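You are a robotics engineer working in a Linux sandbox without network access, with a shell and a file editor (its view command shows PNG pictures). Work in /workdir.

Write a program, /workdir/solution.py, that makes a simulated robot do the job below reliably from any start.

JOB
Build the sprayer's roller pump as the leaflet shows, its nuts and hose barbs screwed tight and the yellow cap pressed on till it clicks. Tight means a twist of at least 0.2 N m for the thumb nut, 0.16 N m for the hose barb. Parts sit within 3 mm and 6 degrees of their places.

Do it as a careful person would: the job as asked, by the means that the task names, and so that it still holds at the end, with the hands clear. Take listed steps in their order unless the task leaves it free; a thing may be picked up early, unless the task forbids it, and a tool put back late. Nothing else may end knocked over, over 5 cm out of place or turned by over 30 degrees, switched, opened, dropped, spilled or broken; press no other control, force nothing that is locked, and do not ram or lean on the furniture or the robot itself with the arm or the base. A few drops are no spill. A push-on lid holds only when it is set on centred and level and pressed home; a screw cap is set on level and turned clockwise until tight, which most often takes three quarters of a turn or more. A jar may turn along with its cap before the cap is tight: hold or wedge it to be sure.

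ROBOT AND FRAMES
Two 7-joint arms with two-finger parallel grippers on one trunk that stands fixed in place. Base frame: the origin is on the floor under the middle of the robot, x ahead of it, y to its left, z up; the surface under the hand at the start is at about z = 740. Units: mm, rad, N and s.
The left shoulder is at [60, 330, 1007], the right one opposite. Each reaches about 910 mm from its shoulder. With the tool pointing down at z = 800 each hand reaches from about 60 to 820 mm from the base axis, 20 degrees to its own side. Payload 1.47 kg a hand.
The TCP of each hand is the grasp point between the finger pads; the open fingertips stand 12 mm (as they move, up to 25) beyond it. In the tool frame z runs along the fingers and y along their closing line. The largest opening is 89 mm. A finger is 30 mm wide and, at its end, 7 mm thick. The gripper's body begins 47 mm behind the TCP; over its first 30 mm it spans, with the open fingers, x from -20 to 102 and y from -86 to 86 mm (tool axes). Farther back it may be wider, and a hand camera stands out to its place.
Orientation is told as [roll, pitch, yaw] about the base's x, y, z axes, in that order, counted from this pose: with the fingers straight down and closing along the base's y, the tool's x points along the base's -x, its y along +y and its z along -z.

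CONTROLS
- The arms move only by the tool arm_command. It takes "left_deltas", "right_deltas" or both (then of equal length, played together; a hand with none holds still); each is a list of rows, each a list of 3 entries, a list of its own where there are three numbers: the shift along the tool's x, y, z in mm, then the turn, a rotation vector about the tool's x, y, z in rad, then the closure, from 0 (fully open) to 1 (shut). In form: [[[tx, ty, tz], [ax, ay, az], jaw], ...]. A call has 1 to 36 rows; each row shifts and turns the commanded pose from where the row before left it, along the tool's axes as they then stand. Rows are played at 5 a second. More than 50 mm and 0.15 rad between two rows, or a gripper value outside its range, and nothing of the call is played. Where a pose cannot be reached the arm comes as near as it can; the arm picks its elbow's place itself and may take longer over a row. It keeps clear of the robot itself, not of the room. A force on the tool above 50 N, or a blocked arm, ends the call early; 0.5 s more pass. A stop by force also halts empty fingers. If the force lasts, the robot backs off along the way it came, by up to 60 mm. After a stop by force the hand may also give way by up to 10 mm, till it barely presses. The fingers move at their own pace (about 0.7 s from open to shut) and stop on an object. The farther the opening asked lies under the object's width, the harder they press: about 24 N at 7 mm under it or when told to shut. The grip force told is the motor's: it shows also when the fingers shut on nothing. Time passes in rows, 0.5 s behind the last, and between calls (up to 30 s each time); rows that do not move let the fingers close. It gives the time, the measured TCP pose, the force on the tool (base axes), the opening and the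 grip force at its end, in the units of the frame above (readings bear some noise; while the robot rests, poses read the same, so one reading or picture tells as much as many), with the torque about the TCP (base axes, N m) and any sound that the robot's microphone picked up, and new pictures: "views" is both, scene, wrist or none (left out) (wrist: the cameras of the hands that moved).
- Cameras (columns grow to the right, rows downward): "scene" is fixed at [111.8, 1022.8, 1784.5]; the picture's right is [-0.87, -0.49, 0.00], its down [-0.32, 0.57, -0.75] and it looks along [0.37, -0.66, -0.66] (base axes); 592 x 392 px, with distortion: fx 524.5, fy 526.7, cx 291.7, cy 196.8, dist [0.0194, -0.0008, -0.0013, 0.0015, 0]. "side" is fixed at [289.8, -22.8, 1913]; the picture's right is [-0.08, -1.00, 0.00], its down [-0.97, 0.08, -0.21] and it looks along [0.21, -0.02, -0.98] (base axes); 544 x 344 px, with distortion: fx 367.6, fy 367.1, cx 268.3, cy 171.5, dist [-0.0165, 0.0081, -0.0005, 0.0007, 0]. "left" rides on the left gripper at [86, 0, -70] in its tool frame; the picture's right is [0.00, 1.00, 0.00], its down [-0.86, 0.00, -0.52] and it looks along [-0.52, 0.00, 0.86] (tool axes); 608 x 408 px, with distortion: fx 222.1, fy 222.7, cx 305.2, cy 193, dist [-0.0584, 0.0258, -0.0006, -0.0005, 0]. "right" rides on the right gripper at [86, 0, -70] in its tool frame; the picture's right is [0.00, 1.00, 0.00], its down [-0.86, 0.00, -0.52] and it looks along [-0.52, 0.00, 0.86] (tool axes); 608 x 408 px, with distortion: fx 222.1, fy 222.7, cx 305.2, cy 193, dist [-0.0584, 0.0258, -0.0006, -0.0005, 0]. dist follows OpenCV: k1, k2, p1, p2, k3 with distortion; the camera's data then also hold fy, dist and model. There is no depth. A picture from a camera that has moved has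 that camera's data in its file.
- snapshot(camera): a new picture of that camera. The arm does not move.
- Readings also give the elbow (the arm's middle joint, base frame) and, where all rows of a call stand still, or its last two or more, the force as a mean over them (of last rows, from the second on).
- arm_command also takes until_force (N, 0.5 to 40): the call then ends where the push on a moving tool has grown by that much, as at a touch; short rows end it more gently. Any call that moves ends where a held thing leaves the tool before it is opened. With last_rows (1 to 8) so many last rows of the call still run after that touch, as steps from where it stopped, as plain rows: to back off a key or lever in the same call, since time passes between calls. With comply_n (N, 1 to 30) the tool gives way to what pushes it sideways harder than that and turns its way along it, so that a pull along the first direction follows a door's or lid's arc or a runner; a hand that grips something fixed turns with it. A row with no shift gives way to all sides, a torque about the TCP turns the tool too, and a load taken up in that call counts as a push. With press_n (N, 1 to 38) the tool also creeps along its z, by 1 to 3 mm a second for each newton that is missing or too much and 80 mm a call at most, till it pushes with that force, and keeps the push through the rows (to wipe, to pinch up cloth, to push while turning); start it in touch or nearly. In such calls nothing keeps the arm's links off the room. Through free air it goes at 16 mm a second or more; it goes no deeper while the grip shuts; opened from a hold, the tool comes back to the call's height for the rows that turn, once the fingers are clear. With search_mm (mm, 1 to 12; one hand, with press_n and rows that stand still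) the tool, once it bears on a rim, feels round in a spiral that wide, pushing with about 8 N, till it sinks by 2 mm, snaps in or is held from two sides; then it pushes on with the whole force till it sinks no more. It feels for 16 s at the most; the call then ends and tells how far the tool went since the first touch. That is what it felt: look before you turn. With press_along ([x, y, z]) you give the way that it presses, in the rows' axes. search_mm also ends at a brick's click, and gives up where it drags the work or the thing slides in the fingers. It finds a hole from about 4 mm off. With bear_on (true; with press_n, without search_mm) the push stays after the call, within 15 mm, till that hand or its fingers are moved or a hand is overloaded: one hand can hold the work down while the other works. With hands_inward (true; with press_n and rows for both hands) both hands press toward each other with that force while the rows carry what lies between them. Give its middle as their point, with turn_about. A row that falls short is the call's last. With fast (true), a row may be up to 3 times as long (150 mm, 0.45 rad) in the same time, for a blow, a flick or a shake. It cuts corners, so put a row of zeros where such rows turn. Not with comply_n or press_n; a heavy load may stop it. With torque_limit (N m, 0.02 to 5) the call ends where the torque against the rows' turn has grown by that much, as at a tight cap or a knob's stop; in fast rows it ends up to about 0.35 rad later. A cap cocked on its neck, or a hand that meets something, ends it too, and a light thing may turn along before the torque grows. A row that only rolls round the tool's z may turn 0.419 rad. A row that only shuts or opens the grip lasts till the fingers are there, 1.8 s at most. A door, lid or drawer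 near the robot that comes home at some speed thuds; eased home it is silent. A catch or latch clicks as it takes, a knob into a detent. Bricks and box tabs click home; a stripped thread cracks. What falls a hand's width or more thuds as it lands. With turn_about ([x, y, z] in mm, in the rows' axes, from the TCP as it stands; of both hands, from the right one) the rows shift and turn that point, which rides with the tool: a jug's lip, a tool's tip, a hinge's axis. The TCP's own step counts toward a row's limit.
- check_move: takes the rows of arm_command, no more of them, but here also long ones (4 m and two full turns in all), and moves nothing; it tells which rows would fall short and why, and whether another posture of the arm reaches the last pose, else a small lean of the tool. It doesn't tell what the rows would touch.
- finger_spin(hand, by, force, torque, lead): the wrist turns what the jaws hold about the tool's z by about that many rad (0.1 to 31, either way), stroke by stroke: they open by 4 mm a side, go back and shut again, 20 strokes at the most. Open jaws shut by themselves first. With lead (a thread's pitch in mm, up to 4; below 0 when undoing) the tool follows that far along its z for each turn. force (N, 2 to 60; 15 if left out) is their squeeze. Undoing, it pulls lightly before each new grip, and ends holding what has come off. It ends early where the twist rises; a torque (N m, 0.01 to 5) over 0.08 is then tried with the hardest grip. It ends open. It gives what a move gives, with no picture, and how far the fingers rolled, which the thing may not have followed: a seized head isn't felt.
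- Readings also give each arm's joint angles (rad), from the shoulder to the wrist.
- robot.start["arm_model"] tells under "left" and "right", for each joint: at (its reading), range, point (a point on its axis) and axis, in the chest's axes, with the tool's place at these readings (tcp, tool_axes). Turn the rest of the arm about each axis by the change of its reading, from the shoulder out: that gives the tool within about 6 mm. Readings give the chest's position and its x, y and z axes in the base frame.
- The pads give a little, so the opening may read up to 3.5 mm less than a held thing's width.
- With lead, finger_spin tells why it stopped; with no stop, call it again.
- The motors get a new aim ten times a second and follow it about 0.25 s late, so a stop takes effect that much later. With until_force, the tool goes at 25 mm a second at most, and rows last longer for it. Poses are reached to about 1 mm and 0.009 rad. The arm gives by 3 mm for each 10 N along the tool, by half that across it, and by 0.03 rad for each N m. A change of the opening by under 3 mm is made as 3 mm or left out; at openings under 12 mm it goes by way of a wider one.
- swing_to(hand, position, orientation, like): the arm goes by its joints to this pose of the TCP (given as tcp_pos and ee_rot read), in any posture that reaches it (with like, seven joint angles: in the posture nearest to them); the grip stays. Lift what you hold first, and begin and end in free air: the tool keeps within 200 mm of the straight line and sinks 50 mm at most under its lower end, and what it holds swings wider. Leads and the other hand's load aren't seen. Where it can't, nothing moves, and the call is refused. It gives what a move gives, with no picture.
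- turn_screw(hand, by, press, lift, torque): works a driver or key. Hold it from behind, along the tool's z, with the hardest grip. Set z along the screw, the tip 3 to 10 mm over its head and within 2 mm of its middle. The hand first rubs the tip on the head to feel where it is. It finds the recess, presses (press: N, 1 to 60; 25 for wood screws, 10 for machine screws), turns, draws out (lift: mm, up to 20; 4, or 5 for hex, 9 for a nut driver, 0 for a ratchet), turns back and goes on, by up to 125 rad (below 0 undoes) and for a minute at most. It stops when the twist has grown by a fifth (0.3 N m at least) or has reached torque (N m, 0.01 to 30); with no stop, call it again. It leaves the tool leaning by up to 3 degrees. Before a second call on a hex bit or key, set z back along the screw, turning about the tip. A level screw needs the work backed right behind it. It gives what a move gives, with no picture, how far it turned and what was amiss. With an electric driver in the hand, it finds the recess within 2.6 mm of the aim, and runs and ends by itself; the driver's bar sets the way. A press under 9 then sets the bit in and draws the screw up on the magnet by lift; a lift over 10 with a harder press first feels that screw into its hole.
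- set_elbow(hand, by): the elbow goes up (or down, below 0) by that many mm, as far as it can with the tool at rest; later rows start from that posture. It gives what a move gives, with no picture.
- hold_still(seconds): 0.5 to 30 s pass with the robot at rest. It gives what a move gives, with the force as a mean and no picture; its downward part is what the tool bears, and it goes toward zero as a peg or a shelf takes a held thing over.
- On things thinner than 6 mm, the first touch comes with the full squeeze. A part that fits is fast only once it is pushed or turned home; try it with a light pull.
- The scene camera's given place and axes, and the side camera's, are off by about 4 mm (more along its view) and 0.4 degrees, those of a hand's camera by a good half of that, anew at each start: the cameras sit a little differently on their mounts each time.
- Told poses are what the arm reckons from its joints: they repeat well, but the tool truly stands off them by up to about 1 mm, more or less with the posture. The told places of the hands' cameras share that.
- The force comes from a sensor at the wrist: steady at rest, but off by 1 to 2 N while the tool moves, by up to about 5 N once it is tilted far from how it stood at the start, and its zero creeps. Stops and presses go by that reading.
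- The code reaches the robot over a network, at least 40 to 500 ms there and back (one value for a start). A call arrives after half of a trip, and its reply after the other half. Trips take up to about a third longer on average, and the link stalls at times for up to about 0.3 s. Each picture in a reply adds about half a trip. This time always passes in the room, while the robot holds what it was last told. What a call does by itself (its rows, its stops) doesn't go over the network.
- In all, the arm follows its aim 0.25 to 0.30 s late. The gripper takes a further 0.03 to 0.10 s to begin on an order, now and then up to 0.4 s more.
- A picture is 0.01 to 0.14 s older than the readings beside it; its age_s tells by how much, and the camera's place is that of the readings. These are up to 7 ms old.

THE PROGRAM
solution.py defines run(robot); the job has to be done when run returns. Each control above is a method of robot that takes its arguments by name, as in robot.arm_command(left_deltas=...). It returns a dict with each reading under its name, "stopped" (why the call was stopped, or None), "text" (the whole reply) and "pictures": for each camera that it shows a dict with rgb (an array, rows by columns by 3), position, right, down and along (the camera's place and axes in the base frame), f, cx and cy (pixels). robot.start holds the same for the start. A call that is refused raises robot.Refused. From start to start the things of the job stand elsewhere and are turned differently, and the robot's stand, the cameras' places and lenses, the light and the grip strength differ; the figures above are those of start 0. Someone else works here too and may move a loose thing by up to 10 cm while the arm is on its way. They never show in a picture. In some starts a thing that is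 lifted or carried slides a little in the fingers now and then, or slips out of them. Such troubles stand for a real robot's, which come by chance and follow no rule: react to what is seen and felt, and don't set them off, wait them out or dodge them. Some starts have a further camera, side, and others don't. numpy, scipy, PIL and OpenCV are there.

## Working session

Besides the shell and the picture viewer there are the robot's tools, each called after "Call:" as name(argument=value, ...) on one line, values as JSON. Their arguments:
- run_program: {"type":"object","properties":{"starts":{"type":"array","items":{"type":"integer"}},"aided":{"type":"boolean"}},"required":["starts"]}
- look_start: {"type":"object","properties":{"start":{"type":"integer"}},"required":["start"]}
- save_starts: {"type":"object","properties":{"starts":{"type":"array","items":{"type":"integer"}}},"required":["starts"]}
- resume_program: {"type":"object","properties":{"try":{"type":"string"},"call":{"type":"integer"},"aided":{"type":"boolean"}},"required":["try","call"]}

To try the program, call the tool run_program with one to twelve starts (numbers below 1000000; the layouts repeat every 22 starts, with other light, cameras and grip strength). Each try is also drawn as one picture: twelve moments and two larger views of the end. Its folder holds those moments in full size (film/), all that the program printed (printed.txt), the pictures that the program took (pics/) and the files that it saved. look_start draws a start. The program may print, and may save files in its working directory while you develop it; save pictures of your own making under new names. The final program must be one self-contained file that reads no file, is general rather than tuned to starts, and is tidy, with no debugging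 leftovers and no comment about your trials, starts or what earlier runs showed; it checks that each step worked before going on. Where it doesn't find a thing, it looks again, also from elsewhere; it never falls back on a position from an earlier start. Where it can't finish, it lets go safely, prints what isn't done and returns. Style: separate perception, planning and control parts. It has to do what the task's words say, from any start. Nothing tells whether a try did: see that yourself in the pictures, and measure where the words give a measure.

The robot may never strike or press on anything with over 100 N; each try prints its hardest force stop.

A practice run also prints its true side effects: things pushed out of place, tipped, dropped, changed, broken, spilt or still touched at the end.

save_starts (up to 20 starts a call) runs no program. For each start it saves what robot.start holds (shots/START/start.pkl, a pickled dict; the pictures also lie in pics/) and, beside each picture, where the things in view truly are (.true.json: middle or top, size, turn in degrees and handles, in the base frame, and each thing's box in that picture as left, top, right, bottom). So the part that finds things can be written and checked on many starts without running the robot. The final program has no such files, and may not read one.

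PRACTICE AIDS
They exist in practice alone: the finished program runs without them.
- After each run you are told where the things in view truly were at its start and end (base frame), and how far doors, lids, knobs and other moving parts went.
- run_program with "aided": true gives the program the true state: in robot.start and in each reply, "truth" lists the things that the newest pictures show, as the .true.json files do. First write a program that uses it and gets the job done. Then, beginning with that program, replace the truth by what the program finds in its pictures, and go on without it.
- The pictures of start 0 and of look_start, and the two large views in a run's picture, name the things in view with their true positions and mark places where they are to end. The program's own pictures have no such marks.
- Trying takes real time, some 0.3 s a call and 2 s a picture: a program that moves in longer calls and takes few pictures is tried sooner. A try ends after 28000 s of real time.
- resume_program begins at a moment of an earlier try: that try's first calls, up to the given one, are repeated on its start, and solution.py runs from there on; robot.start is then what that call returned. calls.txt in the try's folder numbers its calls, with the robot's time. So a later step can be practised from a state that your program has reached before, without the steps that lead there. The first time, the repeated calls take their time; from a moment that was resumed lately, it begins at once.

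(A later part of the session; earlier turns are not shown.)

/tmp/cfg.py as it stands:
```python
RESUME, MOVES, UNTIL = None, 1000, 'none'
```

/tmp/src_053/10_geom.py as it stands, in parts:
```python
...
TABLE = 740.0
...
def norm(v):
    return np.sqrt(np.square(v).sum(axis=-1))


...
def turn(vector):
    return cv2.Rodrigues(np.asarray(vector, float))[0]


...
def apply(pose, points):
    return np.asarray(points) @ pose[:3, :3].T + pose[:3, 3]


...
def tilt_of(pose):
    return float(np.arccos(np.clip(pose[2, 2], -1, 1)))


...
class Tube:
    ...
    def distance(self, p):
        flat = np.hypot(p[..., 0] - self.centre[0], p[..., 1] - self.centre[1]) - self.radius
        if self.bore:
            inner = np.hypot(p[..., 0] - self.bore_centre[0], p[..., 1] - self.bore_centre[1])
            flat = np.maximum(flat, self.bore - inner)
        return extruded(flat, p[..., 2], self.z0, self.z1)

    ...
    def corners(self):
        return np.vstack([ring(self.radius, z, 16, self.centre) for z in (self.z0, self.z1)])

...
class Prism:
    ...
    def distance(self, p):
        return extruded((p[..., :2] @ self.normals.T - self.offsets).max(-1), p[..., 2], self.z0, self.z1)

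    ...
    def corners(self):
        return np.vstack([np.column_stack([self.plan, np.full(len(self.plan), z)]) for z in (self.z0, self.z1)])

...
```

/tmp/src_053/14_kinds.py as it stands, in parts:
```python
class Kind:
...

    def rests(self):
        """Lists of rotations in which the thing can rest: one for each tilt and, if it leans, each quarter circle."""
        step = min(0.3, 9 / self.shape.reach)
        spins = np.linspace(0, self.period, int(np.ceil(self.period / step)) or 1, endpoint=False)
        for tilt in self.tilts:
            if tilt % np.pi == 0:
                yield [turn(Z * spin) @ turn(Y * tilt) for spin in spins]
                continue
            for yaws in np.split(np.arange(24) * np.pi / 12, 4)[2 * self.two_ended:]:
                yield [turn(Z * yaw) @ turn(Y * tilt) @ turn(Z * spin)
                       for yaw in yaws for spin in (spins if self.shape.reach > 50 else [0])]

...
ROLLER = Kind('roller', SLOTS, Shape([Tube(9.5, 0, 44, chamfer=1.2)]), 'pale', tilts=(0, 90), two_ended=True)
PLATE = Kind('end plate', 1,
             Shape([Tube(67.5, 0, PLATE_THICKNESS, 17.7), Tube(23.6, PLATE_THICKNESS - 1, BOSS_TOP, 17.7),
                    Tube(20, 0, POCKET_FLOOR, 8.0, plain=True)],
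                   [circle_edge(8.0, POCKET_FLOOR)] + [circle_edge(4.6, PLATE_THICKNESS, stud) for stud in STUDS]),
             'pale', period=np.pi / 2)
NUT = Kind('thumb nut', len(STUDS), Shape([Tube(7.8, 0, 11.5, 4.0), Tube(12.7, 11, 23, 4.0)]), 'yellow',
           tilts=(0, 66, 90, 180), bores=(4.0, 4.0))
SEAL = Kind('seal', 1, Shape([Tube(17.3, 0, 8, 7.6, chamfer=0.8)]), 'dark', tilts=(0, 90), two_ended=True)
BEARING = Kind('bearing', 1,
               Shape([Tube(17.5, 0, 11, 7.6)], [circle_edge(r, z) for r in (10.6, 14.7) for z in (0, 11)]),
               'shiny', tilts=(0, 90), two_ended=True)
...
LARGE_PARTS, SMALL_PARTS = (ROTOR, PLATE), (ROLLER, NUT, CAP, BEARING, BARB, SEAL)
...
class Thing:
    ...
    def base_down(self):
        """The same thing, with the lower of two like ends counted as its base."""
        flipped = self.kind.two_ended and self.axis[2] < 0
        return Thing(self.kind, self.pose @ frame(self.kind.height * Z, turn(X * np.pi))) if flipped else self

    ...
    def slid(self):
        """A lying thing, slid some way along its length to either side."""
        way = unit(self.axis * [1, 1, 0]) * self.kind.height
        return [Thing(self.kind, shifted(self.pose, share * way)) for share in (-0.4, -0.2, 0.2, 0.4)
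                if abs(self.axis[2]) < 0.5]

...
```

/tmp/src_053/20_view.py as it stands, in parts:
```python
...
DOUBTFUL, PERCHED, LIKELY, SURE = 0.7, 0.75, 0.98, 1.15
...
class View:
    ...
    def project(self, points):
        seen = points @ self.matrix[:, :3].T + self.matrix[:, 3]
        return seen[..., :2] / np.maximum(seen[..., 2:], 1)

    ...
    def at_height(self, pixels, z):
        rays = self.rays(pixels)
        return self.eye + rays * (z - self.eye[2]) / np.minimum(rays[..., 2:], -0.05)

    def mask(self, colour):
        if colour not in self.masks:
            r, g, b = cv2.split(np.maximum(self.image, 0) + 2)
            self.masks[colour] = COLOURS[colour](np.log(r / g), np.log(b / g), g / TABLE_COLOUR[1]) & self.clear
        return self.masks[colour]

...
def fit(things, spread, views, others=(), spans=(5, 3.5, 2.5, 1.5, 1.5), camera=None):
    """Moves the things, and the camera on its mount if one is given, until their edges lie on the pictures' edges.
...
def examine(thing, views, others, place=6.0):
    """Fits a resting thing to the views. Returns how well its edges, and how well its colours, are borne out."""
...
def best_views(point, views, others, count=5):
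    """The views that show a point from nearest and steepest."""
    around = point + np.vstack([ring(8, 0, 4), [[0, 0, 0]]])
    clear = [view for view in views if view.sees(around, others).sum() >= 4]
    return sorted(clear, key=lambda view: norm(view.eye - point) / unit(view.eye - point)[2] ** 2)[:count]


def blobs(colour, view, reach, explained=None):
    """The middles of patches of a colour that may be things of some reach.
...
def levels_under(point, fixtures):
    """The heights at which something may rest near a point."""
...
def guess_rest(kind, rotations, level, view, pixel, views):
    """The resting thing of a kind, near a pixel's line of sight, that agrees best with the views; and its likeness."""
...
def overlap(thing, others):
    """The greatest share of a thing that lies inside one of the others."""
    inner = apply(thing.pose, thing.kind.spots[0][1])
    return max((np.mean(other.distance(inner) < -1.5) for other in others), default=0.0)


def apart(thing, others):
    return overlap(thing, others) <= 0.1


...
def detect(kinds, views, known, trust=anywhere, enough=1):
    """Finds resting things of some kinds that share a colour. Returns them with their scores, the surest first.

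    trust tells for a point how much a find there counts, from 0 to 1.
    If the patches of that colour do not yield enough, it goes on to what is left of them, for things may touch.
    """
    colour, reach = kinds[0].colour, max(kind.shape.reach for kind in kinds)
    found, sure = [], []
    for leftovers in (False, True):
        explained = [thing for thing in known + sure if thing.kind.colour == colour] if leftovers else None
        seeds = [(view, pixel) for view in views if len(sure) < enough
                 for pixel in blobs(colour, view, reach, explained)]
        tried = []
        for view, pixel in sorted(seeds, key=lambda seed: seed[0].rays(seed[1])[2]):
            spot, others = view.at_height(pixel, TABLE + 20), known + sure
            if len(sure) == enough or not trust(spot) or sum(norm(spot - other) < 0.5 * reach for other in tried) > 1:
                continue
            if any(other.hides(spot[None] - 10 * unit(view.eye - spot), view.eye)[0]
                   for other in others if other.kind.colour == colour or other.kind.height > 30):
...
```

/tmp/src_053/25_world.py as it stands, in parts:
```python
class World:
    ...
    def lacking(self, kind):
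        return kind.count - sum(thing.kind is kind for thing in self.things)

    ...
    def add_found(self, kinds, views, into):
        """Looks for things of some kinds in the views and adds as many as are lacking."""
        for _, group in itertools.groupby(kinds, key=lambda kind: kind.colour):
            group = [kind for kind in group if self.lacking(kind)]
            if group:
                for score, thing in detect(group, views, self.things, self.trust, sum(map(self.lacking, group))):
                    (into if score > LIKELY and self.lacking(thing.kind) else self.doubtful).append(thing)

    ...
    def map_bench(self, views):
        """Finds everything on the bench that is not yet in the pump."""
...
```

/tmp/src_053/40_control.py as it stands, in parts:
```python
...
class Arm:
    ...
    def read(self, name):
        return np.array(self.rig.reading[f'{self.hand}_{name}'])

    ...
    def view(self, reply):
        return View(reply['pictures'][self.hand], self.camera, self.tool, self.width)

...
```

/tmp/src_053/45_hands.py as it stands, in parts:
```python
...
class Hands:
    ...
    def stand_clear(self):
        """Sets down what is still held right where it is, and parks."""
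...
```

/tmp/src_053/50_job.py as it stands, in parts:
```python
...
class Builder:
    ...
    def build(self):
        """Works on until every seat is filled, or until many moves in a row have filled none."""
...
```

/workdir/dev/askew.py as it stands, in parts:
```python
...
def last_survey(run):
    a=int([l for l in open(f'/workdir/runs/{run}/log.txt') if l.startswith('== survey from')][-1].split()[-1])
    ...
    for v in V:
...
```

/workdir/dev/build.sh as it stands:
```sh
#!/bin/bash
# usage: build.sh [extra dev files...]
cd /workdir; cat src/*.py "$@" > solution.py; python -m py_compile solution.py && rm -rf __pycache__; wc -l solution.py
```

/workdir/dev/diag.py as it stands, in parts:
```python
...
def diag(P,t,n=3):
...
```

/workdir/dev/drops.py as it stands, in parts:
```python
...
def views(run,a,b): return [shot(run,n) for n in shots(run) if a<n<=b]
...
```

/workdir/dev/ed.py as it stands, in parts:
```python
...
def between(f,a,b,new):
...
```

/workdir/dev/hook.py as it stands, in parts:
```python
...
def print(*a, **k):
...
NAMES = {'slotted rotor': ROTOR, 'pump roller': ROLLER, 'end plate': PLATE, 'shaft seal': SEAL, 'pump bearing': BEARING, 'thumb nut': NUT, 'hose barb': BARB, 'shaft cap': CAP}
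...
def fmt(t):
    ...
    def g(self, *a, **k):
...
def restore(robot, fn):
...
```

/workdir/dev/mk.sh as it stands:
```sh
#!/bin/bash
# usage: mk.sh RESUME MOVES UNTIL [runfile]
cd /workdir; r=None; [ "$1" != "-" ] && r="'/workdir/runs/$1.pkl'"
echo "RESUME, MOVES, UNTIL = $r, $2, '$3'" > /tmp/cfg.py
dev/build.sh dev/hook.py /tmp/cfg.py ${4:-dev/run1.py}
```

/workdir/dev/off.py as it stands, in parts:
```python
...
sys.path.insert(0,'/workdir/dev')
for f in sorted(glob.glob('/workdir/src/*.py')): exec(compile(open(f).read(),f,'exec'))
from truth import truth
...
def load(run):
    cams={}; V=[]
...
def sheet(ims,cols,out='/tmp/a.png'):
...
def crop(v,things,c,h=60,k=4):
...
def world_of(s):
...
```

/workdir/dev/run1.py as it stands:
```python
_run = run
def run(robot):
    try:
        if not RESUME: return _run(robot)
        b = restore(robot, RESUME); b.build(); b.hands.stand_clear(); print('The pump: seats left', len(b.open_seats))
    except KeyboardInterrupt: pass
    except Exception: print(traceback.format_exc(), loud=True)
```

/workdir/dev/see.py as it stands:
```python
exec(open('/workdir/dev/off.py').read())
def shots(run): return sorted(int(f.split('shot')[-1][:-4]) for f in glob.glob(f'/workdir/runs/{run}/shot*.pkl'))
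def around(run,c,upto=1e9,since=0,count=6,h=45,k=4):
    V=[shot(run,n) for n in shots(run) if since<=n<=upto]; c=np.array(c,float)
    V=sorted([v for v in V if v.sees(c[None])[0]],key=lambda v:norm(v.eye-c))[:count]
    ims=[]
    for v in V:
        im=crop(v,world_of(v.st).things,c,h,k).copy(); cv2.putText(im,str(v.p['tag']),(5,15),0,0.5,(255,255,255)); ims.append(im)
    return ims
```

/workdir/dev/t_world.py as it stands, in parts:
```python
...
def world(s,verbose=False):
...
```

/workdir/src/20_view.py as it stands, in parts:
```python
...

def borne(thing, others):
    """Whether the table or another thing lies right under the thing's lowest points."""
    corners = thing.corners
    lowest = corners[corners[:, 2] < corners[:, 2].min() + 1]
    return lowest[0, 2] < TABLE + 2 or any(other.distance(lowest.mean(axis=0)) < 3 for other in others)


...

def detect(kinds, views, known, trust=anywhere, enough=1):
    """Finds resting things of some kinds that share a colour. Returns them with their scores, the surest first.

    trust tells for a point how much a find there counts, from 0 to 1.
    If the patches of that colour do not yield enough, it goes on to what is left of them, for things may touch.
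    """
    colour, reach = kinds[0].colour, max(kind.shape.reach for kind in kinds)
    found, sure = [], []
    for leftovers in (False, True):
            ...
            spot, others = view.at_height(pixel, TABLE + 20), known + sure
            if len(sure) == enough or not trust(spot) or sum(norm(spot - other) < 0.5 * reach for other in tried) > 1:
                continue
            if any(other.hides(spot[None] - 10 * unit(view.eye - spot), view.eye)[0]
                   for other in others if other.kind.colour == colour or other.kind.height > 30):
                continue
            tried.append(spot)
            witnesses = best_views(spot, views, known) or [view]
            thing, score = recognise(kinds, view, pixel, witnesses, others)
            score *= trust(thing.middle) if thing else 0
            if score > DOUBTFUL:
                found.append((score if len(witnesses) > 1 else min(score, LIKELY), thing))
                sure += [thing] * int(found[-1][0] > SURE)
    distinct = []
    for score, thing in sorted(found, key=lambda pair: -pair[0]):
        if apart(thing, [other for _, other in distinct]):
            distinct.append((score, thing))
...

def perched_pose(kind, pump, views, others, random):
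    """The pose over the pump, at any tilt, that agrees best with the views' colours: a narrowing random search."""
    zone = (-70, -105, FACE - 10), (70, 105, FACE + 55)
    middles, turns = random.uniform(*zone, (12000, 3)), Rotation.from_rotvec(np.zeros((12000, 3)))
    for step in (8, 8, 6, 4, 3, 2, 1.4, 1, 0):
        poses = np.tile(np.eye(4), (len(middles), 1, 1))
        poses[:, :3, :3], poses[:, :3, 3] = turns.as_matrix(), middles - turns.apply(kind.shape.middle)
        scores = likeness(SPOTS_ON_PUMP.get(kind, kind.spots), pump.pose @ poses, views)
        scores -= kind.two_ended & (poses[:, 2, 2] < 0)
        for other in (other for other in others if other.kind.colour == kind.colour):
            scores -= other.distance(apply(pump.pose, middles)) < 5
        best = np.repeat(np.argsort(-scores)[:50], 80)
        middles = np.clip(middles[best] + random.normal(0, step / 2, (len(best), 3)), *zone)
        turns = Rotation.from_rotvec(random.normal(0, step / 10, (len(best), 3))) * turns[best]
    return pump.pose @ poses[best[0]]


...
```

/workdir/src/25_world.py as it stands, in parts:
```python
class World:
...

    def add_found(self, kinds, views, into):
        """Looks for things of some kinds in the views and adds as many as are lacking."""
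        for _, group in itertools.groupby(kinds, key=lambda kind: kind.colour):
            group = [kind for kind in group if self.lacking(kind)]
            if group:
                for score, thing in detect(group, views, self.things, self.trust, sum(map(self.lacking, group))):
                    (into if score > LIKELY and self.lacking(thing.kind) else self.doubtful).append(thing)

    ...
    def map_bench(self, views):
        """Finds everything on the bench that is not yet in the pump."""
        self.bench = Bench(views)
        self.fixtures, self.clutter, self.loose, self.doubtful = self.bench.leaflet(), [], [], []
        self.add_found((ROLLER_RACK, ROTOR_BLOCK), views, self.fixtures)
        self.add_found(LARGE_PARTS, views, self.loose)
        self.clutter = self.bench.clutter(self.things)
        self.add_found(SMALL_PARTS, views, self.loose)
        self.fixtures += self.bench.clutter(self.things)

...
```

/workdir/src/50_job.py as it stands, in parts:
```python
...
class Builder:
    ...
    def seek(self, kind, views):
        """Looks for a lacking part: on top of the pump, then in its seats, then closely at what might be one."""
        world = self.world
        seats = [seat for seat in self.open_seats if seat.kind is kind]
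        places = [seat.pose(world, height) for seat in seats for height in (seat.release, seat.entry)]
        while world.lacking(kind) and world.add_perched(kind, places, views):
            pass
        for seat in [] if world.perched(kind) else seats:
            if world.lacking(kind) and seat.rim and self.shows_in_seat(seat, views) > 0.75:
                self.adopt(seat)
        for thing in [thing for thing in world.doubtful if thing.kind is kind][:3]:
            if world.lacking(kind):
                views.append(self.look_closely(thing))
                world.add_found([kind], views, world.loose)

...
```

View /tmp/a.png

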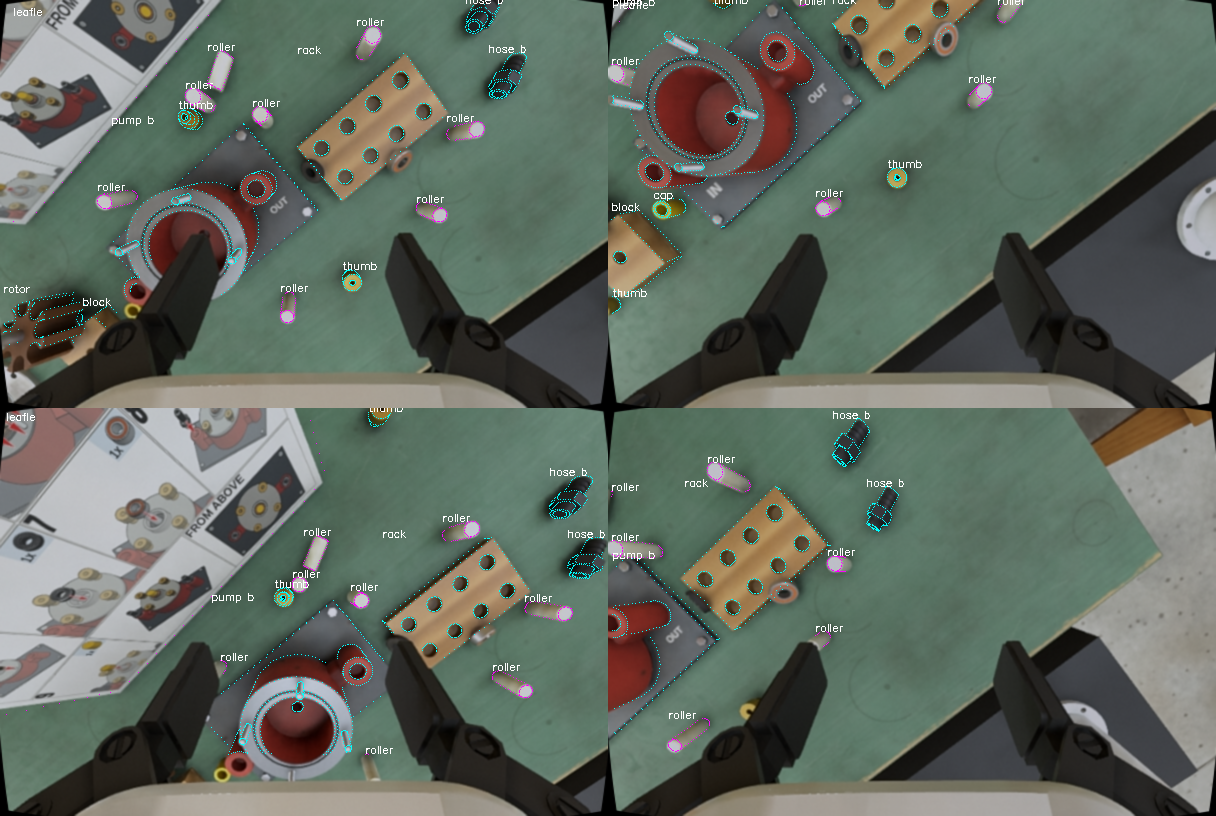

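```bash
cd /workdir && cat > /tmp/k3.py <<'E'
__name__='x'
exec(open('/workdir/dev/askew.py').read())
def leans(kind):
    step = min(0.3, 9 / kind.shape.reach)
    spins = np.linspace(0, kind.period, int(np.ceil(kind.period / step)) or 1, endpoint=False)
    for tilt in np.radians((20,45,70,110,135,160))[:3 if kind.two_ended or kind.shape.reach>50 else 6]:
        for yaws in np.split(np.arange(24) * np.pi / 12, 4):
            yield [turn(Z * yaw) @ turn(Y * tilt) @ turn(Z * spin) for yaw in yaws for spin in (spins if kind.shape.reach > 50 else [0])]
def gap(thing,others):
    skin=apply(thing.pose,thing.kind.skin); return min(o.distance(skin).min() for o in others)
def try_lean(kind,view,pixel,views,others):
    G=[guess_rest(kind,r,TABLE,view,pixel,views[:4]) for r in leans(kind)]
    G=sorted(G,key=lambda g:-g[1]); out=[]
    for t,s in G:
        if s<max(0.5,G[0][1])-0.3: continue
        for _ in range(2): fit([t],np.diag([4,4,2,.15,.15,.15])**2,views,others)
        e,l=examine(t,views,others,3.0)
        out.append((e+l/2,e,l,s,t))
    return sorted(out,key=lambda o:-o[0])
CASES={'057_start0':[(ROLLER,622,141,756),(BEARING,588,-145,751)],'057_start3':[(SEAL,683,77,751),(NUT,565,-95,756)],'057_start5':[(SEAL,570,-62,755),(BEARING,505,-164,755)],
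'057_start6':[(ROLLER,506,286,754),(PLATE,459,430,766)],'057_start8':[(SEAL,516,239,751)],'057_start10':[(PLATE,614,188,769),(BEARING,511,74,751)]}
ims=[]
for run in sys.argv[1:]:
    V,T,_=last_survey(run); w=world_of(pickle.load(open(f'/tmp/map{run}.pkl','rb')))
    for kind,*c in CASES[run]:
        c=np.array(c,float); others=[t for t in w.things if t.kind.name!='clutter' and not(t.kind is kind and norm(t.middle-c)<15)]
        W=best_views(np.append(c[:2],760),V,others); t0=time.time()
        out=try_lean(kind,W[0],W[0].project(c+[2,2,0]),W,others)
        print(run,kind.name,len(W),'n',len(out),'%.0fs'%(time.time()-t0))
        for m,e,l,s,t in out[:4]: print('    e%.2f l%.2f g%.2f'%(e,l,s),fmt(t),t.middle-c,'low %.1f gap %.1f ov %.2f'%(t.corners[:,2].min()-TABLE,gap(t,others),overlap(t,others)))
        h=40 if kind.shape.reach<50 else 90
        ims+=[cv2.resize(crop(v,[out[0][-1]],c,h,3),(200,200)) for v in W[:2]]
sheet(ims,6,'/tmp/a%s.png'%sys.argv[1])
E
export OMP_NUM_THREADS=1; (python /tmp/k3.py 057_start0 057_start3 057_start5 > /tmp/o1 2>&1 & python /tmp/k3.py 057_start6 057_start8 057_start10 > /tmp/o2 2>&1; wait); cat /tmp/o1 /tmp/o2
python -c "
import cv2,numpy as np
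cv2.imwrite('/tmp/a.png',np.vstack([cv2.imread('/tmp/a057_start0.png'),cv2.imread('/tmp/a057_start6.png')]))"
```

```text
057_start0 roller 5 n 10 3s
    e0.82 l0.65 g0.61 roller(618.1,159.5,750.3 tilt 69) [ 0.5  -1.62  2.05] low 1.4 gap 3.1 ov 0.00
    e0.47 l0.70 g0.73 roller(618.4,157.6,749.6 tilt 44) [1.38 2.21 9.45] low 3.0 gap 10.3 ov 0.00
    e0.54 l0.45 g0.52 roller(623.7,116.2,753.7 tilt 91) [-0.84 -2.94 -2.55] low 3.7 gap -3.9 ov 0.02
    e0.51 l0.41 g0.44 roller(620.6,116.6,750.0 tilt 86) [-2.08 -2.43 -4.4 ] low 0.6 gap -4.0 ov 0.15
057_start0 bearing 5 n 12 5s
    e0.67 l0.59 g0.73 bearin(587.6,-142.1,746.4 tilt 21) [-0.49  0.96  0.57] low 0.1 gap 1.8 ov 0.00
    e0.65 l0.59 g0.72 bearin(587.6,-142.0,746.5 tilt 21) [-0.48  1.01  0.66] low 0.2 gap 1.9 ov 0.00
    e0.61 l0.57 g0.66 bearin(587.4,-142.8,745.2 tilt 16) [-0.43  0.66 -0.57] low 0.3 gap -0.2 ov 0.00
    e0.56 l0.49 g0.66 bearin(588.5,-144.9,741.5) [ 0.38 -0.04 -3.98] low 0.9 gap -3.6 ov 0.06
057_start3 seal 5 n 12 4s
    e0.59 l0.76 g0.71 seal(681.3,76.7,747.8 tilt 26) [ 0.02 -0.53  0.37] low 0.2 gap 2.1 ov 0.00
    e0.59 l0.71 g0.70 seal(681.3,76.7,747.7 tilt 26) [ 0.03 -0.52  0.31] low 0.1 gap 2.0 ov 0.00
    e0.59 l0.72 g0.72 seal(681.3,76.7,747.9 tilt 27) [ 0.03 -0.55  0.43] low 0.1 gap 0.7 ov 0.00
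    e0.58 l0.72 g0.69 seal(682.0,76.1,745.9 tilt 15) [-0.05 -0.42 -1.22] low 1.4 gap -2.3 ov 0.00
057_start3 thumb nut 5 n 24 10s
    e0.89 l0.73 g0.77 thumb (563.9,-100.2,767.4 tilt 154) [-1.12 -0.1   1.1 ] low 1.2 gap 2.1 ov 0.00
    e0.89 l0.72 g0.77 thumb (563.9,-100.2,767.4 tilt 154) [-1.11 -0.11  1.08] low 1.2 gap 1.7 ov 0.00
    e0.53 l0.66 g0.74 thumb (563.4,-84.4,747.3 tilt 47) [-0.54  2.26 -0.88] low 1.6 gap 0.0 ov 0.00
    e0.46 l0.64 g0.72 thumb (555.9,-82.8,748.1 tilt 66) [-2.88  3.81 -3.17] low 1.0 gap -2.7 ov 0.00
057_start5 seal 5 n 12 4s
    e0.64 l0.85 g0.73 seal(571.1,-66.4,752.3 tilt 47) [ 1.07 -1.46  0.06] low -0.2 gap 0.7 ov 0.00
    e0.64 l0.85 g0.86 seal(571.1,-66.4,752.3 tilt 47) [ 1.07 -1.46  0.01] low -0.2 gap 0.5 ov 0.00
    e0.64 l0.86 g0.82 seal(571.1,-66.4,752.2 tilt 47) [ 1.03 -1.46 -0.03] low -0.2 gap 0.2 ov 0.00
    e0.63 l0.85 g0.82 seal(571.1,-66.4,752.3 tilt 47) [ 1.06 -1.47  0.02] low -0.3 gap 1.0 ov 0.00
057_start5 bearing 5 n 12 2s
    e0.60 l0.58 g0.67 bearin(510.7,-162.8,750.4 tilt 49) [ 1.49  1.26 -0.99] low -2.6 gap 0.6 ov 0.00
    e0.61 l0.55 g0.66 bearin(510.6,-163.2,750.0 tilt 50) [ 1.37  0.83 -1.45] low -3.1 gap 0.4 ov 0.00
    e0.51 l0.54 g0.61 bearin(510.4,-161.0,747.7 tilt 39) [ 2.02  3.49 -2.99] low -3.2 gap -3.1 ov 0.00
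    e0.43 l0.50 g0.54 bearin(509.9,-163.8,745.3 tilt 27) [ 2.56 -0.72 -4.84] low -2.8 gap -5.2 ov 0.06
057_start6 roller 5 n 12 4s
    e0.82 l0.73 g0.74 roller(485.1,287.1,749.5 tilt 77) [0.53 0.07 0.3 ] low 0.2 gap 0.6 ov 0.00
    e0.80 l0.72 g0.75 roller(485.1,287.1,749.5 tilt 77) [0.51 0.09 0.27] low 0.2 gap 0.5 ov 0.00
    e0.80 l0.70 g0.67 roller(528.0,285.1,759.1 tilt 103) [0.51 0.08 0.27] low 0.2 gap 0.5 ov 0.00
    e0.80 l0.69 g0.63 roller(527.9,285.1,759.0 tilt 102) [0.48 0.08 0.28] low 0.3 gap 0.5 ov 0.00
057_start6 end plate 5 n 12 4s
    e0.87 l0.54 g0.48 end pl(460.9,429.8,754.0 tilt 12) [-0.63 -0.17 -0.24] low 0.2 gap 1.6 ov 0.00
    e0.87 l0.53 g0.54 end pl(460.9,429.8,754.0 tilt 12) [-0.62 -0.17 -0.24] low 0.2 gap 1.6 ov 0.00
    e0.85 l0.53 g0.56 end pl(461.0,429.7,754.4 tilt 12) [-0.53 -0.13  0.18] low 0.6 gap 2.5 ov 0.00
    e0.58 l0.50 g0.49 end pl(460.7,430.7,754.4 tilt 13) [-0.35 -0.84  0.11] low -0.3 gap -4.7 ov 0.01
057_start8 seal 5 n 12 4s
    e0.78 l0.64 g0.68 seal(517.7,239.3,746.1 tilt 23) [ 0.21  0.12 -1.25] low -0.6 gap 0.8 ov 0.00
    e0.78 l0.63 g0.63 seal(517.6,239.2,745.7 tilt 22) [ 0.17  0.17 -1.57] low -0.6 gap 0.4 ov 0.00
    e0.75 l0.69 g0.70 seal(517.8,239.3,746.1 tilt 23) [ 0.21  0.13 -1.17] low -0.5 gap 0.0 ov 0.00
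    e0.74 l0.64 g0.67 seal(517.9,239.5,746.5 tilt 24) [ 0.29  0.16 -0.86] low -0.5 gap 0.4 ov 0.00
057_start10 end plate 5 n 12 7s
    e0.80 l0.57 g0.53 end pl(611.5,188.1,757.2 tilt 11) [-0.31 -0.28  0.04] low 4.7 gap 0.8 ov 0.00
    e0.80 l0.56 g0.56 end pl(611.5,188.1,757.3 tilt 11) [-0.31 -0.28  0.05] low 4.7 gap 0.8 ov 0.00
    e0.41 l0.53 g0.54 end pl(612.9,188.6,758.2 tilt 9) [-1.4  -1.26  1.02] low 7.5 gap -0.7 ov 0.00
    e0.16 l0.45 g0.48 end pl(601.1,174.5,791.4 tilt 45) [-20.59 -17.18  30.84] low 3.5 gap -3.8 ov 0.01
057_start10 bearing 5 n 12 5s
    e0.80 l0.71 g0.79 bearin(513.6,73.4,745.4 tilt 21) [ 0.7  -0.54 -0.47] low -0.7 gap 0.5 ov 0.00
    e0.71 l0.69 g0.71 bearin(513.8,72.8,746.3 tilt 22) [ 0.8  -0.83  0.43] low -0.2 gap 0.7 ov 0.00
    e0.50 l0.68 g0.63 bearin(514.5,73.1,752.7 tilt 41) [0.04 0.26 5.86] low 1.2 gap 4.7 ov 0.00
    e0.43 l0.70 g0.66 bearin(508.3,72.8,746.1 tilt 22) [-0.6  -0.81  0.19] low -0.5 gap -3.6 ov 0.06
```

View /tmp/a.png

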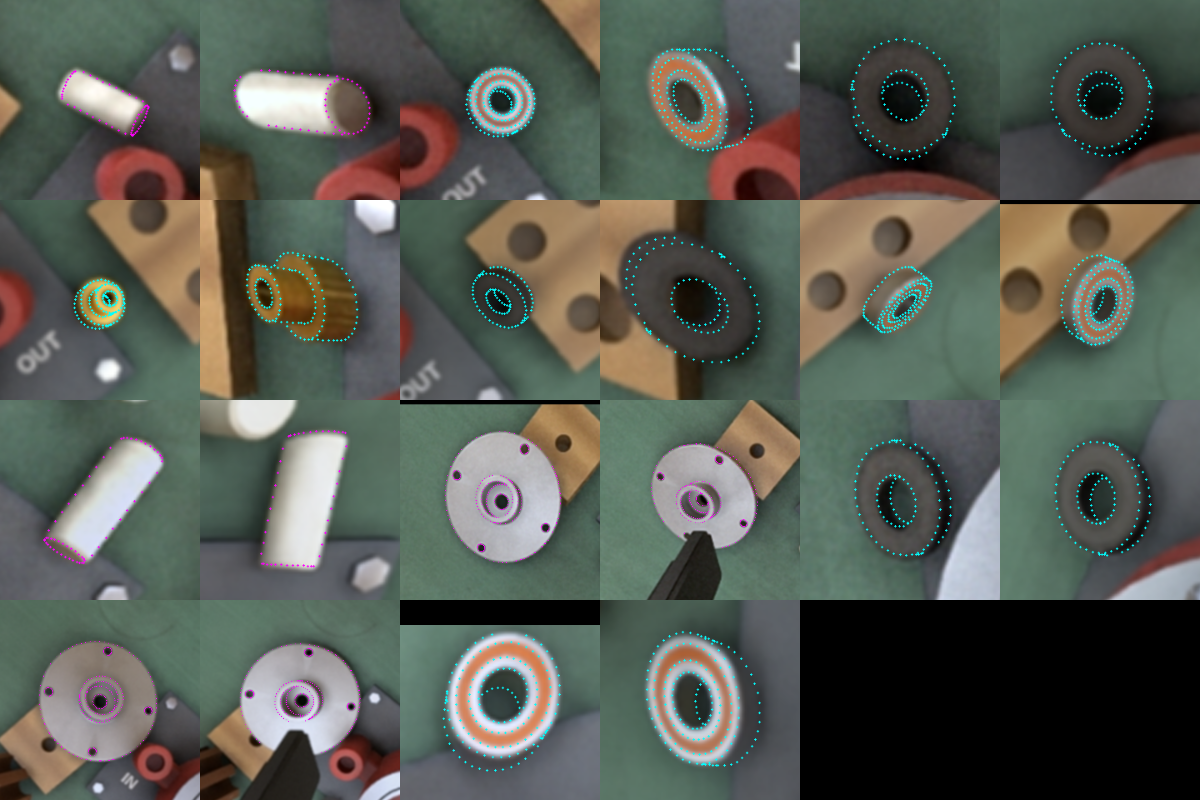

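```bash
cd /workdir && cat dev/ed.py | head -20; python - <<'E'
import re
def sub(f,a,b):
    s=open('/workdir/src/'+f).read(); assert s.count(a)==1,(f,a,s.count(a)); open('/workdir/src/'+f,'w').write(s.replace(a,b))
sub('14_kinds.py','''    def rests(self):
        """Lists of rotations in which the thing can rest: one for each tilt and, if it leans, each quarter circle."""
        step = min(0.3, 9 / self.shape.reach)
        spins = np.linspace(0, self.period, int(np.ceil(self.period / step)) or 1, endpoint=False)
        for tilt in self.tilts:
            if tilt % np.pi == 0:
                yield [turn(Z * spin) @ turn(Y * tilt) for spin in spins]
                continue
            for yaws in np.split(np.arange(24) * np.pi / 12, 4)[2 * self.two_ended:]:
''','''    def rests(self, leaning=False):
        """Lists of rotations in which the thing can rest, or lean on something: one for each tilt and quarter circle."""
        step = min(0.3, 9 / self.shape.reach)
        spins = np.linspace(0, self.period, int(np.ceil(self.period / step)) or 1, endpoint=False)
        leans = np.radians((20, 45, 70) if self.two_ended or self.shape.reach > 50 else (20, 45, 70, 110, 135, 160))
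        for tilt in leans if leaning else self.tilts:
            if tilt % np.pi == 0:
                yield [turn(Z * spin) @ turn(Y * tilt) for spin in spins]
                continue
            for yaws in np.split(np.arange(24) * np.pi / 12, 4)[2 * (self.two_ended and not leaning):]:
''')
E
grep -n "def recognise" -A22 src/*.py | head -3; grep -ln "def recognise\|def add_found\|def seek" src/*.py
```

```text
def sub(f,a,b,n=1):
    s=open(f).read(); assert s.count(a)>=1,(f,a); assert n!=1 or s.count(a)==1,(f,a,s.count(a)); open(f,'w').write(s.replace(a,b))
def between(f,a,b,new):
    s=open(f).read(); assert s.count(a)==1,(f,a,s.count(a)); i=s.index(a); j=s.index(b,i+len(a)) if b else len(s); open(f,'w').write(s[:i]+new+s[j:])
R='/workdir/'
G,S,K,V,W,P,C,H,J=[R+'src/'+n+'.py' for n in '10_geom 12_parts 14_kinds 20_view 25_world 30_plan 40_control 45_hands 50_job'.split()]; D=R+'dev/hook.py'
src/20_view.py:364:def recognise(kinds, view, pixel, views, others):
src/20_view.py-365-    """The resting thing of one of the kinds that best explains the views near a pixel's line of sight; its score."""
src/20_view.py-366-    levels = levels_under(view.at_height(pixel, TABLE + 20), others)
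src/20_view.py
src/25_world.py
src/50_job.py
```

```bash
cd /workdir && python - <<'E'
exec(open('dev/ed.py').read())
between(V,'def recognise(','def perched_pose','''def leaning_things(kinds, view, pixel, views, others):
    """Things near a pixel's line of sight that might lean on something, each fitted to the views at any tilt."""
    guesses = [guess_rest(kind, rotations, TABLE, view, pixel, views[:4])
               for kind in kinds if not kind.levels for rotations in kind.rests(leaning=True)]
    least = max([0.5] + [score for _, score in guesses]) - 0.2
    for thing in (thing for thing, score in guesses if score > least):
        for _ in range(2):
            fit([thing], np.diag([4, 4, 2, 0.15, 0.15, 0.15]) ** 2, views, others)
        if apart(thing, others) and thing.corners[:, 2].min() > TABLE - 4:
            yield thing.base_down()


def recognise(kinds, view, pixel, views, others, thorough):
    """The resting thing of one of the kinds that best explains the views near a pixel's line of sight; its score.

    Leaning things are weighed too in a thorough search, and where a likely thing that touches another fits poorly.
    """
    levels = levels_under(view.at_height(pixel, TABLE + 20), others)
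    guesses = [guess_rest(kind, rotations, level, view, pixel, views[:4])
               for kind in kinds for rotations in kind.rests() for level in levels]
    guesses = [(thing, score) for thing, score in guesses if borne(thing, others) and apart(thing, others)]
    least = max([0.5] + [score for _, score in guesses]) - 0.3
    scores = {None: np.zeros(2)}

    def best_with(things, handicap=0.0):
        scores.update({thing: np.subtract(examine(thing, views, others), (handicap, 0)) for thing in things})
        winner = max(scores, key=lambda thing: scores[thing] @ (1, 0.5))
        return winner, scores[winner][0], scores[winner].sum()

    best, edges, score = best_with(thing for thing, score in guesses if score > least)
    if edges < 0.6 and score > DOUBTFUL:
        best, edges, score = best_with(thing for thing in best.slid() if apart(thing, others))
    if edges < 0.6 and (thorough or (score > LIKELY and touches(best, others))):
        best, edges, score = best_with(leaning_things(kinds, view, pixel, views, others), 0.1)
    return best, score


'''+open(V).read()[open(V).read().index('def detect('):open(V).read().index('def perched_pose')].replace('enough=1):','enough=1, thorough=False):').replace('witnesses, others)','witnesses, others, thorough)'))
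sub(V,'''def borne(''','''def touches(thing, others):
    return any(other.distance(apply(thing.pose, thing.kind.skin)).min() < 6 for other in others)


def borne(''')
sub(W,'''    def add_found(self, kinds, views, into):''','''    def add_found(self, kinds, views, into, thorough=False):''')
sub(W,'''            if group:
                for score, thing in detect(group, views, self.things, self.trust, sum(map(self.lacking, group))):
''','''            enough = sum(map(self.lacking, group))
            if enough:
                for score, thing in detect(group, views, self.things, self.trust, enough, thorough):
''')
sub(W,'''        self.add_found(LARGE_PARTS, views, self.loose)
''','''        for thorough in (False, True):
            self.add_found(LARGE_PARTS, views, self.loose, thorough)
''')
sub(J,'''then in its seats, then closely at what might be one."""''','''in its seats, leaning on things, and closely at what may be one."""''')
sub(J,'''        for thing in [thing for thing in world.doubtful if thing.kind is kind][:3]:
''','''        world.add_found([kind], views, world.loose, thorough=True)
        for thing in [thing for thing in world.doubtful if thing.kind is kind][:3]:
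''')
E
cat > /tmp/k4.py <<'E'
__name__='x'
exec(open('/workdir/dev/askew.py').read())
_rec=recognise
def recognise(kinds,view,pixel,views,others,thorough):
    t0=time.time(); r=_rec(kinds,view,pixel,views,others,thorough); LOG.append((thorough,r,time.time()-t0)); return r
ims=[]
for run in sys.argv[1:]:
    V,T,w=last_survey(run); LOG=[]; t0=time.time(); w.map_bench(V); print(run,'map %.0fs'%(time.time()-t0),[f.kind.name for f in w.fixtures])
    for kind in SMALL_PARTS:
        if w.lacking(kind):
            LOG=[]; t0=time.time(); w.add_found([kind],V,w.loose,True); print('  thorough',kind.name,'%.0fs'%(time.time()-t0),len(LOG),'lack',w.lacking(kind),[fmt(r[0],r[1]) for _,r,_ in sorted(LOG,key=lambda l:-l[1][1])[:4] if r[0]])
    T=[t for t in T]; 
    for t in T:
        k=NAMES[t['name']]; m=min((x for x in w.loose if x.kind is k),key=lambda x:norm(x.middle-t['centre']),default=None); e=norm(m.middle-t['centre']) if m else 999
        d=m and min(abs(np.degrees(tilt_of(m.pose))-x) for x in ([t['tilt'],180-t['tilt']] if k.two_ended else [t['tilt']]))
        if e>3 or d>5: print('  BAD',k.name,t['centre'],t['tilt'],m and fmt(m))
    for m in w.loose:
        if min(abs(tilt_of(m.pose)-x) for x in m.kind.tilts)>0.06:
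            print('  leaning',fmt(m)); W=best_views(m.middle+5*Z,V,[w.pump],1); h=40 if m.kind.shape.reach<50 else 90
            if W: ims.append(cv2.resize(crop(W[0],[m],m.middle,h,3),(200,200)))
sheet(ims,6,'/tmp/a%s.png'%sys.argv[1])
E
export OMP_NUM_THREADS=1; (python /tmp/k4.py 057_start0 057_start3 057_start5 > /tmp/o1 2>&1 & python /tmp/k4.py 057_start6 057_start8 057_start10 > /tmp/o2 2>&1; wait); cat /tmp/o1 /tmp/o2
python -c "
import cv2,numpy as np
cv2.imwrite('/tmp/a.png',np.vstack([cv2.imread('/tmp/a057_start0.png'),cv2.imread('/tmp/a057_start6.png')]))"
```

```text
057_start0 map 59s ['leaflet', 'rack', 'block', 'clutter', 'clutter']
  leaning roller(617.6,160.8,748.9 tilt 70)
  leaning bearin(587.4,-142.7,745.5 tilt 15)
057_start3 map 153s ['leaflet', 'rack', 'block', 'clutter', 'clutter', 'clutter']
  thorough seal 22s 32 lack 0 ['seal[1.27](682.0,76.0,746.0 tilt 15)', 'seal[0.62](569.1,-29.4,748.1)', 'seal[0.55](573.4,132.7,756.7 tilt 59)', 'seal[0.40](571.9,-67.6,748.0)']
  BAD seal [683.0, 77.0, 751.0] 25 seal(682.0,76.0,746.0 tilt 15)
  leaning thumb (563.9,-100.2,767.4 tilt 154)
  leaning seal(682.0,76.0,746.0 tilt 15)
057_start5 map 151s ['leaflet', 'rack', 'block', 'clutter', 'clutter', 'clutter']
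  thorough bearing 146s 99 lack 1 ['bearin[1.31](926.5,661.1,745.7 tilt 19)', 'bearin[1.29](925.2,659.5,746.2 tilt 19)', 'bearin[0.88](625.1,322.5,753.1 tilt 56)', 'bearin[0.83](787.5,93.3,756.5 tilt 56)']
  thorough seal 3s 1 lack 0 ['seal[1.40](571.1,-66.4,752.3 tilt 47)']
  leaning seal(571.1,-66.4,752.3 tilt 47)
057_start6 map 103s ['leaflet', 'rack', 'block', 'clutter', 'clutter', 'clutter']
  leaning end pl(460.9,429.8,754.0 tilt 12)
  leaning roller(485.1,287.0,749.6 tilt 78)
057_start8 map 227s ['leaflet', 'rack', 'block', 'clutter', 'clutter', 'clutter']
  thorough seal 30s 38 lack 0 ['seal[1.38](517.7,239.3,745.9 tilt 22)', 'seal[0.73](559.0,267.1,765.2 tilt 90)', 'seal[0.73](569.8,122.2,748.0)', 'seal[0.66](569.3,118.7,748.0)']
  leaning cap(544.7,48.7,764.7 tilt 160)
  leaning seal(517.7,239.3,745.9 tilt 22)
057_start10 map 68s ['leaflet', 'rack', 'clutter', 'clutter']
  leaning end pl(611.5,188.2,757.1 tilt 11)
  leaning bearin(513.6,73.4,745.4 tilt 21)
```

View /tmp/a.png

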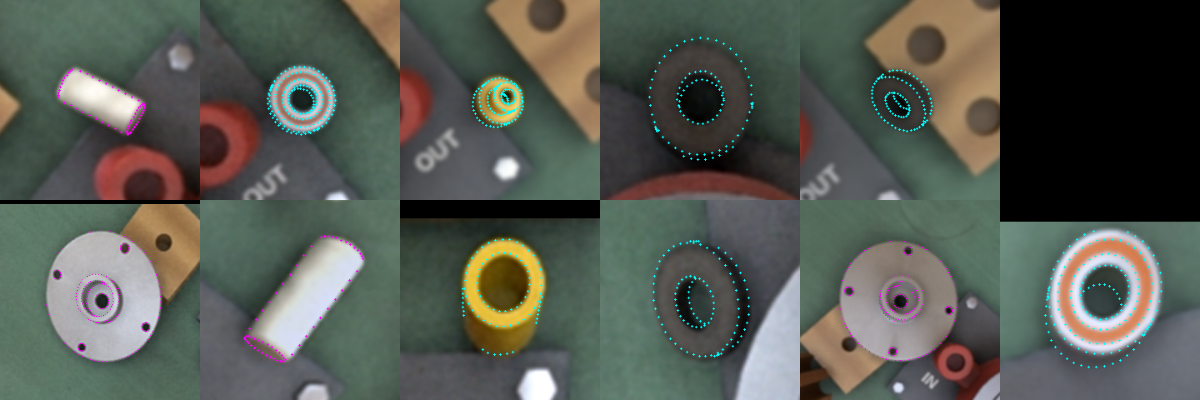

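```bash
cd /workdir && cat > /tmp/k5.py <<'E'
__name__='x'
exec(open('/workdir/dev/askew.py').read())
run='057_start5'; V,T,_=last_survey(run); w=world_of(pickle.load(open(f'/tmp/map{run}.pkl','rb')))
ims=[]
c=np.array([506,-163,755.])
for v in best_views(c,V,[],6):
    u=v.project(c); B=[b for b in blobs('shiny',v,BEARING.shape.reach) if norm(b-u)<30]; print(u,B)
    im=v.rgb.copy(); im[v.mask('shiny')]=(255,0,255); im[v.mask('orange')]=(0,255,255); x,y=u.astype(int); im=cv2.copyMakeBorder(im,40,40,40,40,0)
    ims.append(cv2.resize(im[y:y+80,x:x+80],(200,200),interpolation=0))
c=np.array([926,661,748.])
for v in best_views(c,V,[],6): ims.append(cv2.resize(crop(v,[],c,30,3),(200,200)))
sheet(ims,6,'/tmp/b.png')
E
python /tmp/k5.py
```

```text
[399.49 159.66] []
[336.09  38.35] []
[260.66 273.35] []
[176.63 182.72] []
[482.45 226.97] []
[346.15 335.97] []
```

View /tmp/b.png

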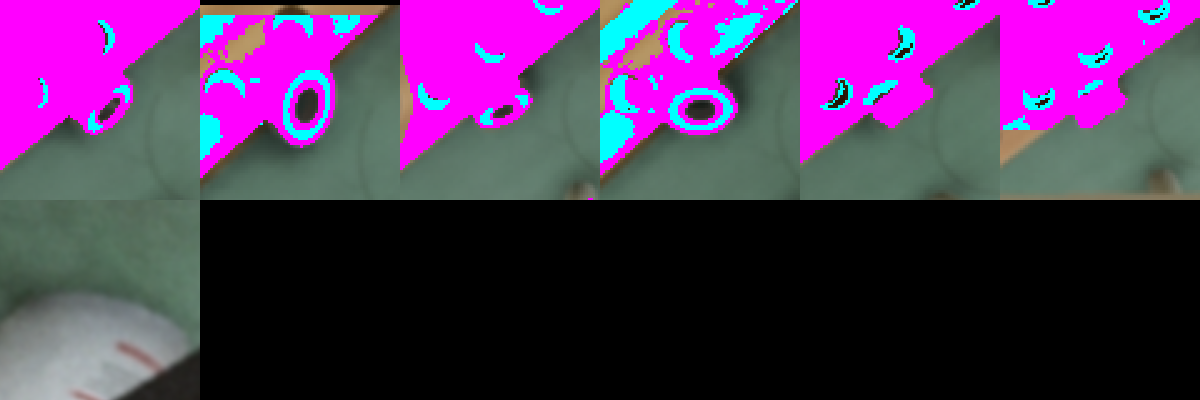

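```bash
cd /workdir && python - <<'E'
exec(open('dev/ed.py').read())
sub(V,'''        explained = [thing for thing in known + sure if thing.kind.colour == colour] if leftovers else None
''','''        explained = [thing for thing in known + sure if thorough or thing.kind.colour == colour] if leftovers else None
''')
E
sed -n '/^def detect/,/^def perched_pose/p' src/20_view.py; export OMP_NUM_THREADS=1; python /tmp/k4.py 057_start5
```

```text
def detect(kinds, views, known, trust=anywhere, enough=1, thorough=False):
    """Finds resting things of some kinds that share a colour. Returns them with their scores, the surest first.

    trust tells for a point how much a find there counts, from 0 to 1.
    If the patches of that colour do not yield enough, it goes on to what is left of them, for things may touch.
    """
    colour, reach = kinds[0].colour, max(kind.shape.reach for kind in kinds)
    found, sure = [], []
    for leftovers in (False, True):
        explained = [thing for thing in known + sure if thorough or thing.kind.colour == colour] if leftovers else None
        seeds = [(view, pixel) for view in views if len(sure) < enough
                 for pixel in blobs(colour, view, reach, explained)]
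        tried = []
        for view, pixel in sorted(seeds, key=lambda seed: seed[0].rays(seed[1])[2]):
            spot, others = view.at_height(pixel, TABLE + 20), known + sure
            if len(sure) == enough or not trust(spot) or sum(norm(spot - other) < 0.5 * reach for other in tried) > 1:
                continue
            if any(other.hides(spot[None] - 10 * unit(view.eye - spot), view.eye)[0]
                   for other in others if other.kind.colour == colour or other.kind.height > 30):
                continue
            tried.append(spot)
            witnesses = best_views(spot, views, known) or [view]
            thing, score = recognise(kinds, view, pixel, witnesses, others, thorough)
            score *= trust(thing.middle) if thing else 0
            if score > DOUBTFUL:
                found.append((score if len(witnesses) > 1 else min(score, LIKELY), thing))
                sure += [thing] * int(found[-1][0] > SURE)
    distinct = []
    for score, thing in sorted(found, key=lambda pair: -pair[0]):
        if apart(thing, [other for _, other in distinct]):
            distinct.append((score, thing))
    return distinct


def perched_pose(kind, pump, views, others, random):
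057_start5 map 114s ['leaflet', 'rack', 'block', 'clutter', 'clutter', 'clutter']
  thorough bearing 34s 43 lack 0 ['bearin[1.29](925.2,659.5,746.2 tilt 19)', 'bearin[1.17](510.7,-162.4,750.8 tilt 49)', 'bearin[0.88](625.1,322.5,753.1 tilt 56)', 'bearin[0.83](787.5,93.3,756.5 tilt 56)']
  thorough seal 3s 1 lack 0 ['seal[1.40](571.1,-66.4,752.3 tilt 47)']
  leaning bearin(510.7,-162.4,750.8 tilt 49)
  leaning seal(571.1,-66.4,752.3 tilt 47)
```

```bash
cd /workdir && cat > dev/x17.py <<'E'
def run(robot):
    import glob
    try:
        t = robot.start['t']; p = np.array(robot.start['left_tcp_pos']); q = np.array(robot.start['right_tcp_pos'])
        best = None
        for f in glob.glob(RESUME[:-4] + '_start*/state*.pkl'):
            s = pickle.load(open(f, 'rb'))['start']; d = abs(s['t'] - t) + norm(p - s['left_tcp_pos']) + norm(q - s['right_tcp_pos'])
            if not best or d < best[0]: best = d, f
        print('The pump: resuming', best)
        b = restore(robot, best[1]); b.map_stale = True; b.build(); b.hands.stand_clear(); print('The pump: seats left', len(b.open_seats))
    except KeyboardInterrupt: pass
    except Exception: print(traceback.format_exc(), loud=True)
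E
dev/mk.sh 057 1000 none dev/x17.py; for r in 0 3 5 6 8 10; do tail -1 runs/057_start$r/calls.txt; done
```

```text
2492 solution.py
164 289.3 s snapshot
173 323.4 s snapshot
183 334.5 s snapshot
133 275.1 s snapshot
142 268.6 s snapshot
142 288.5 s snapshot
```

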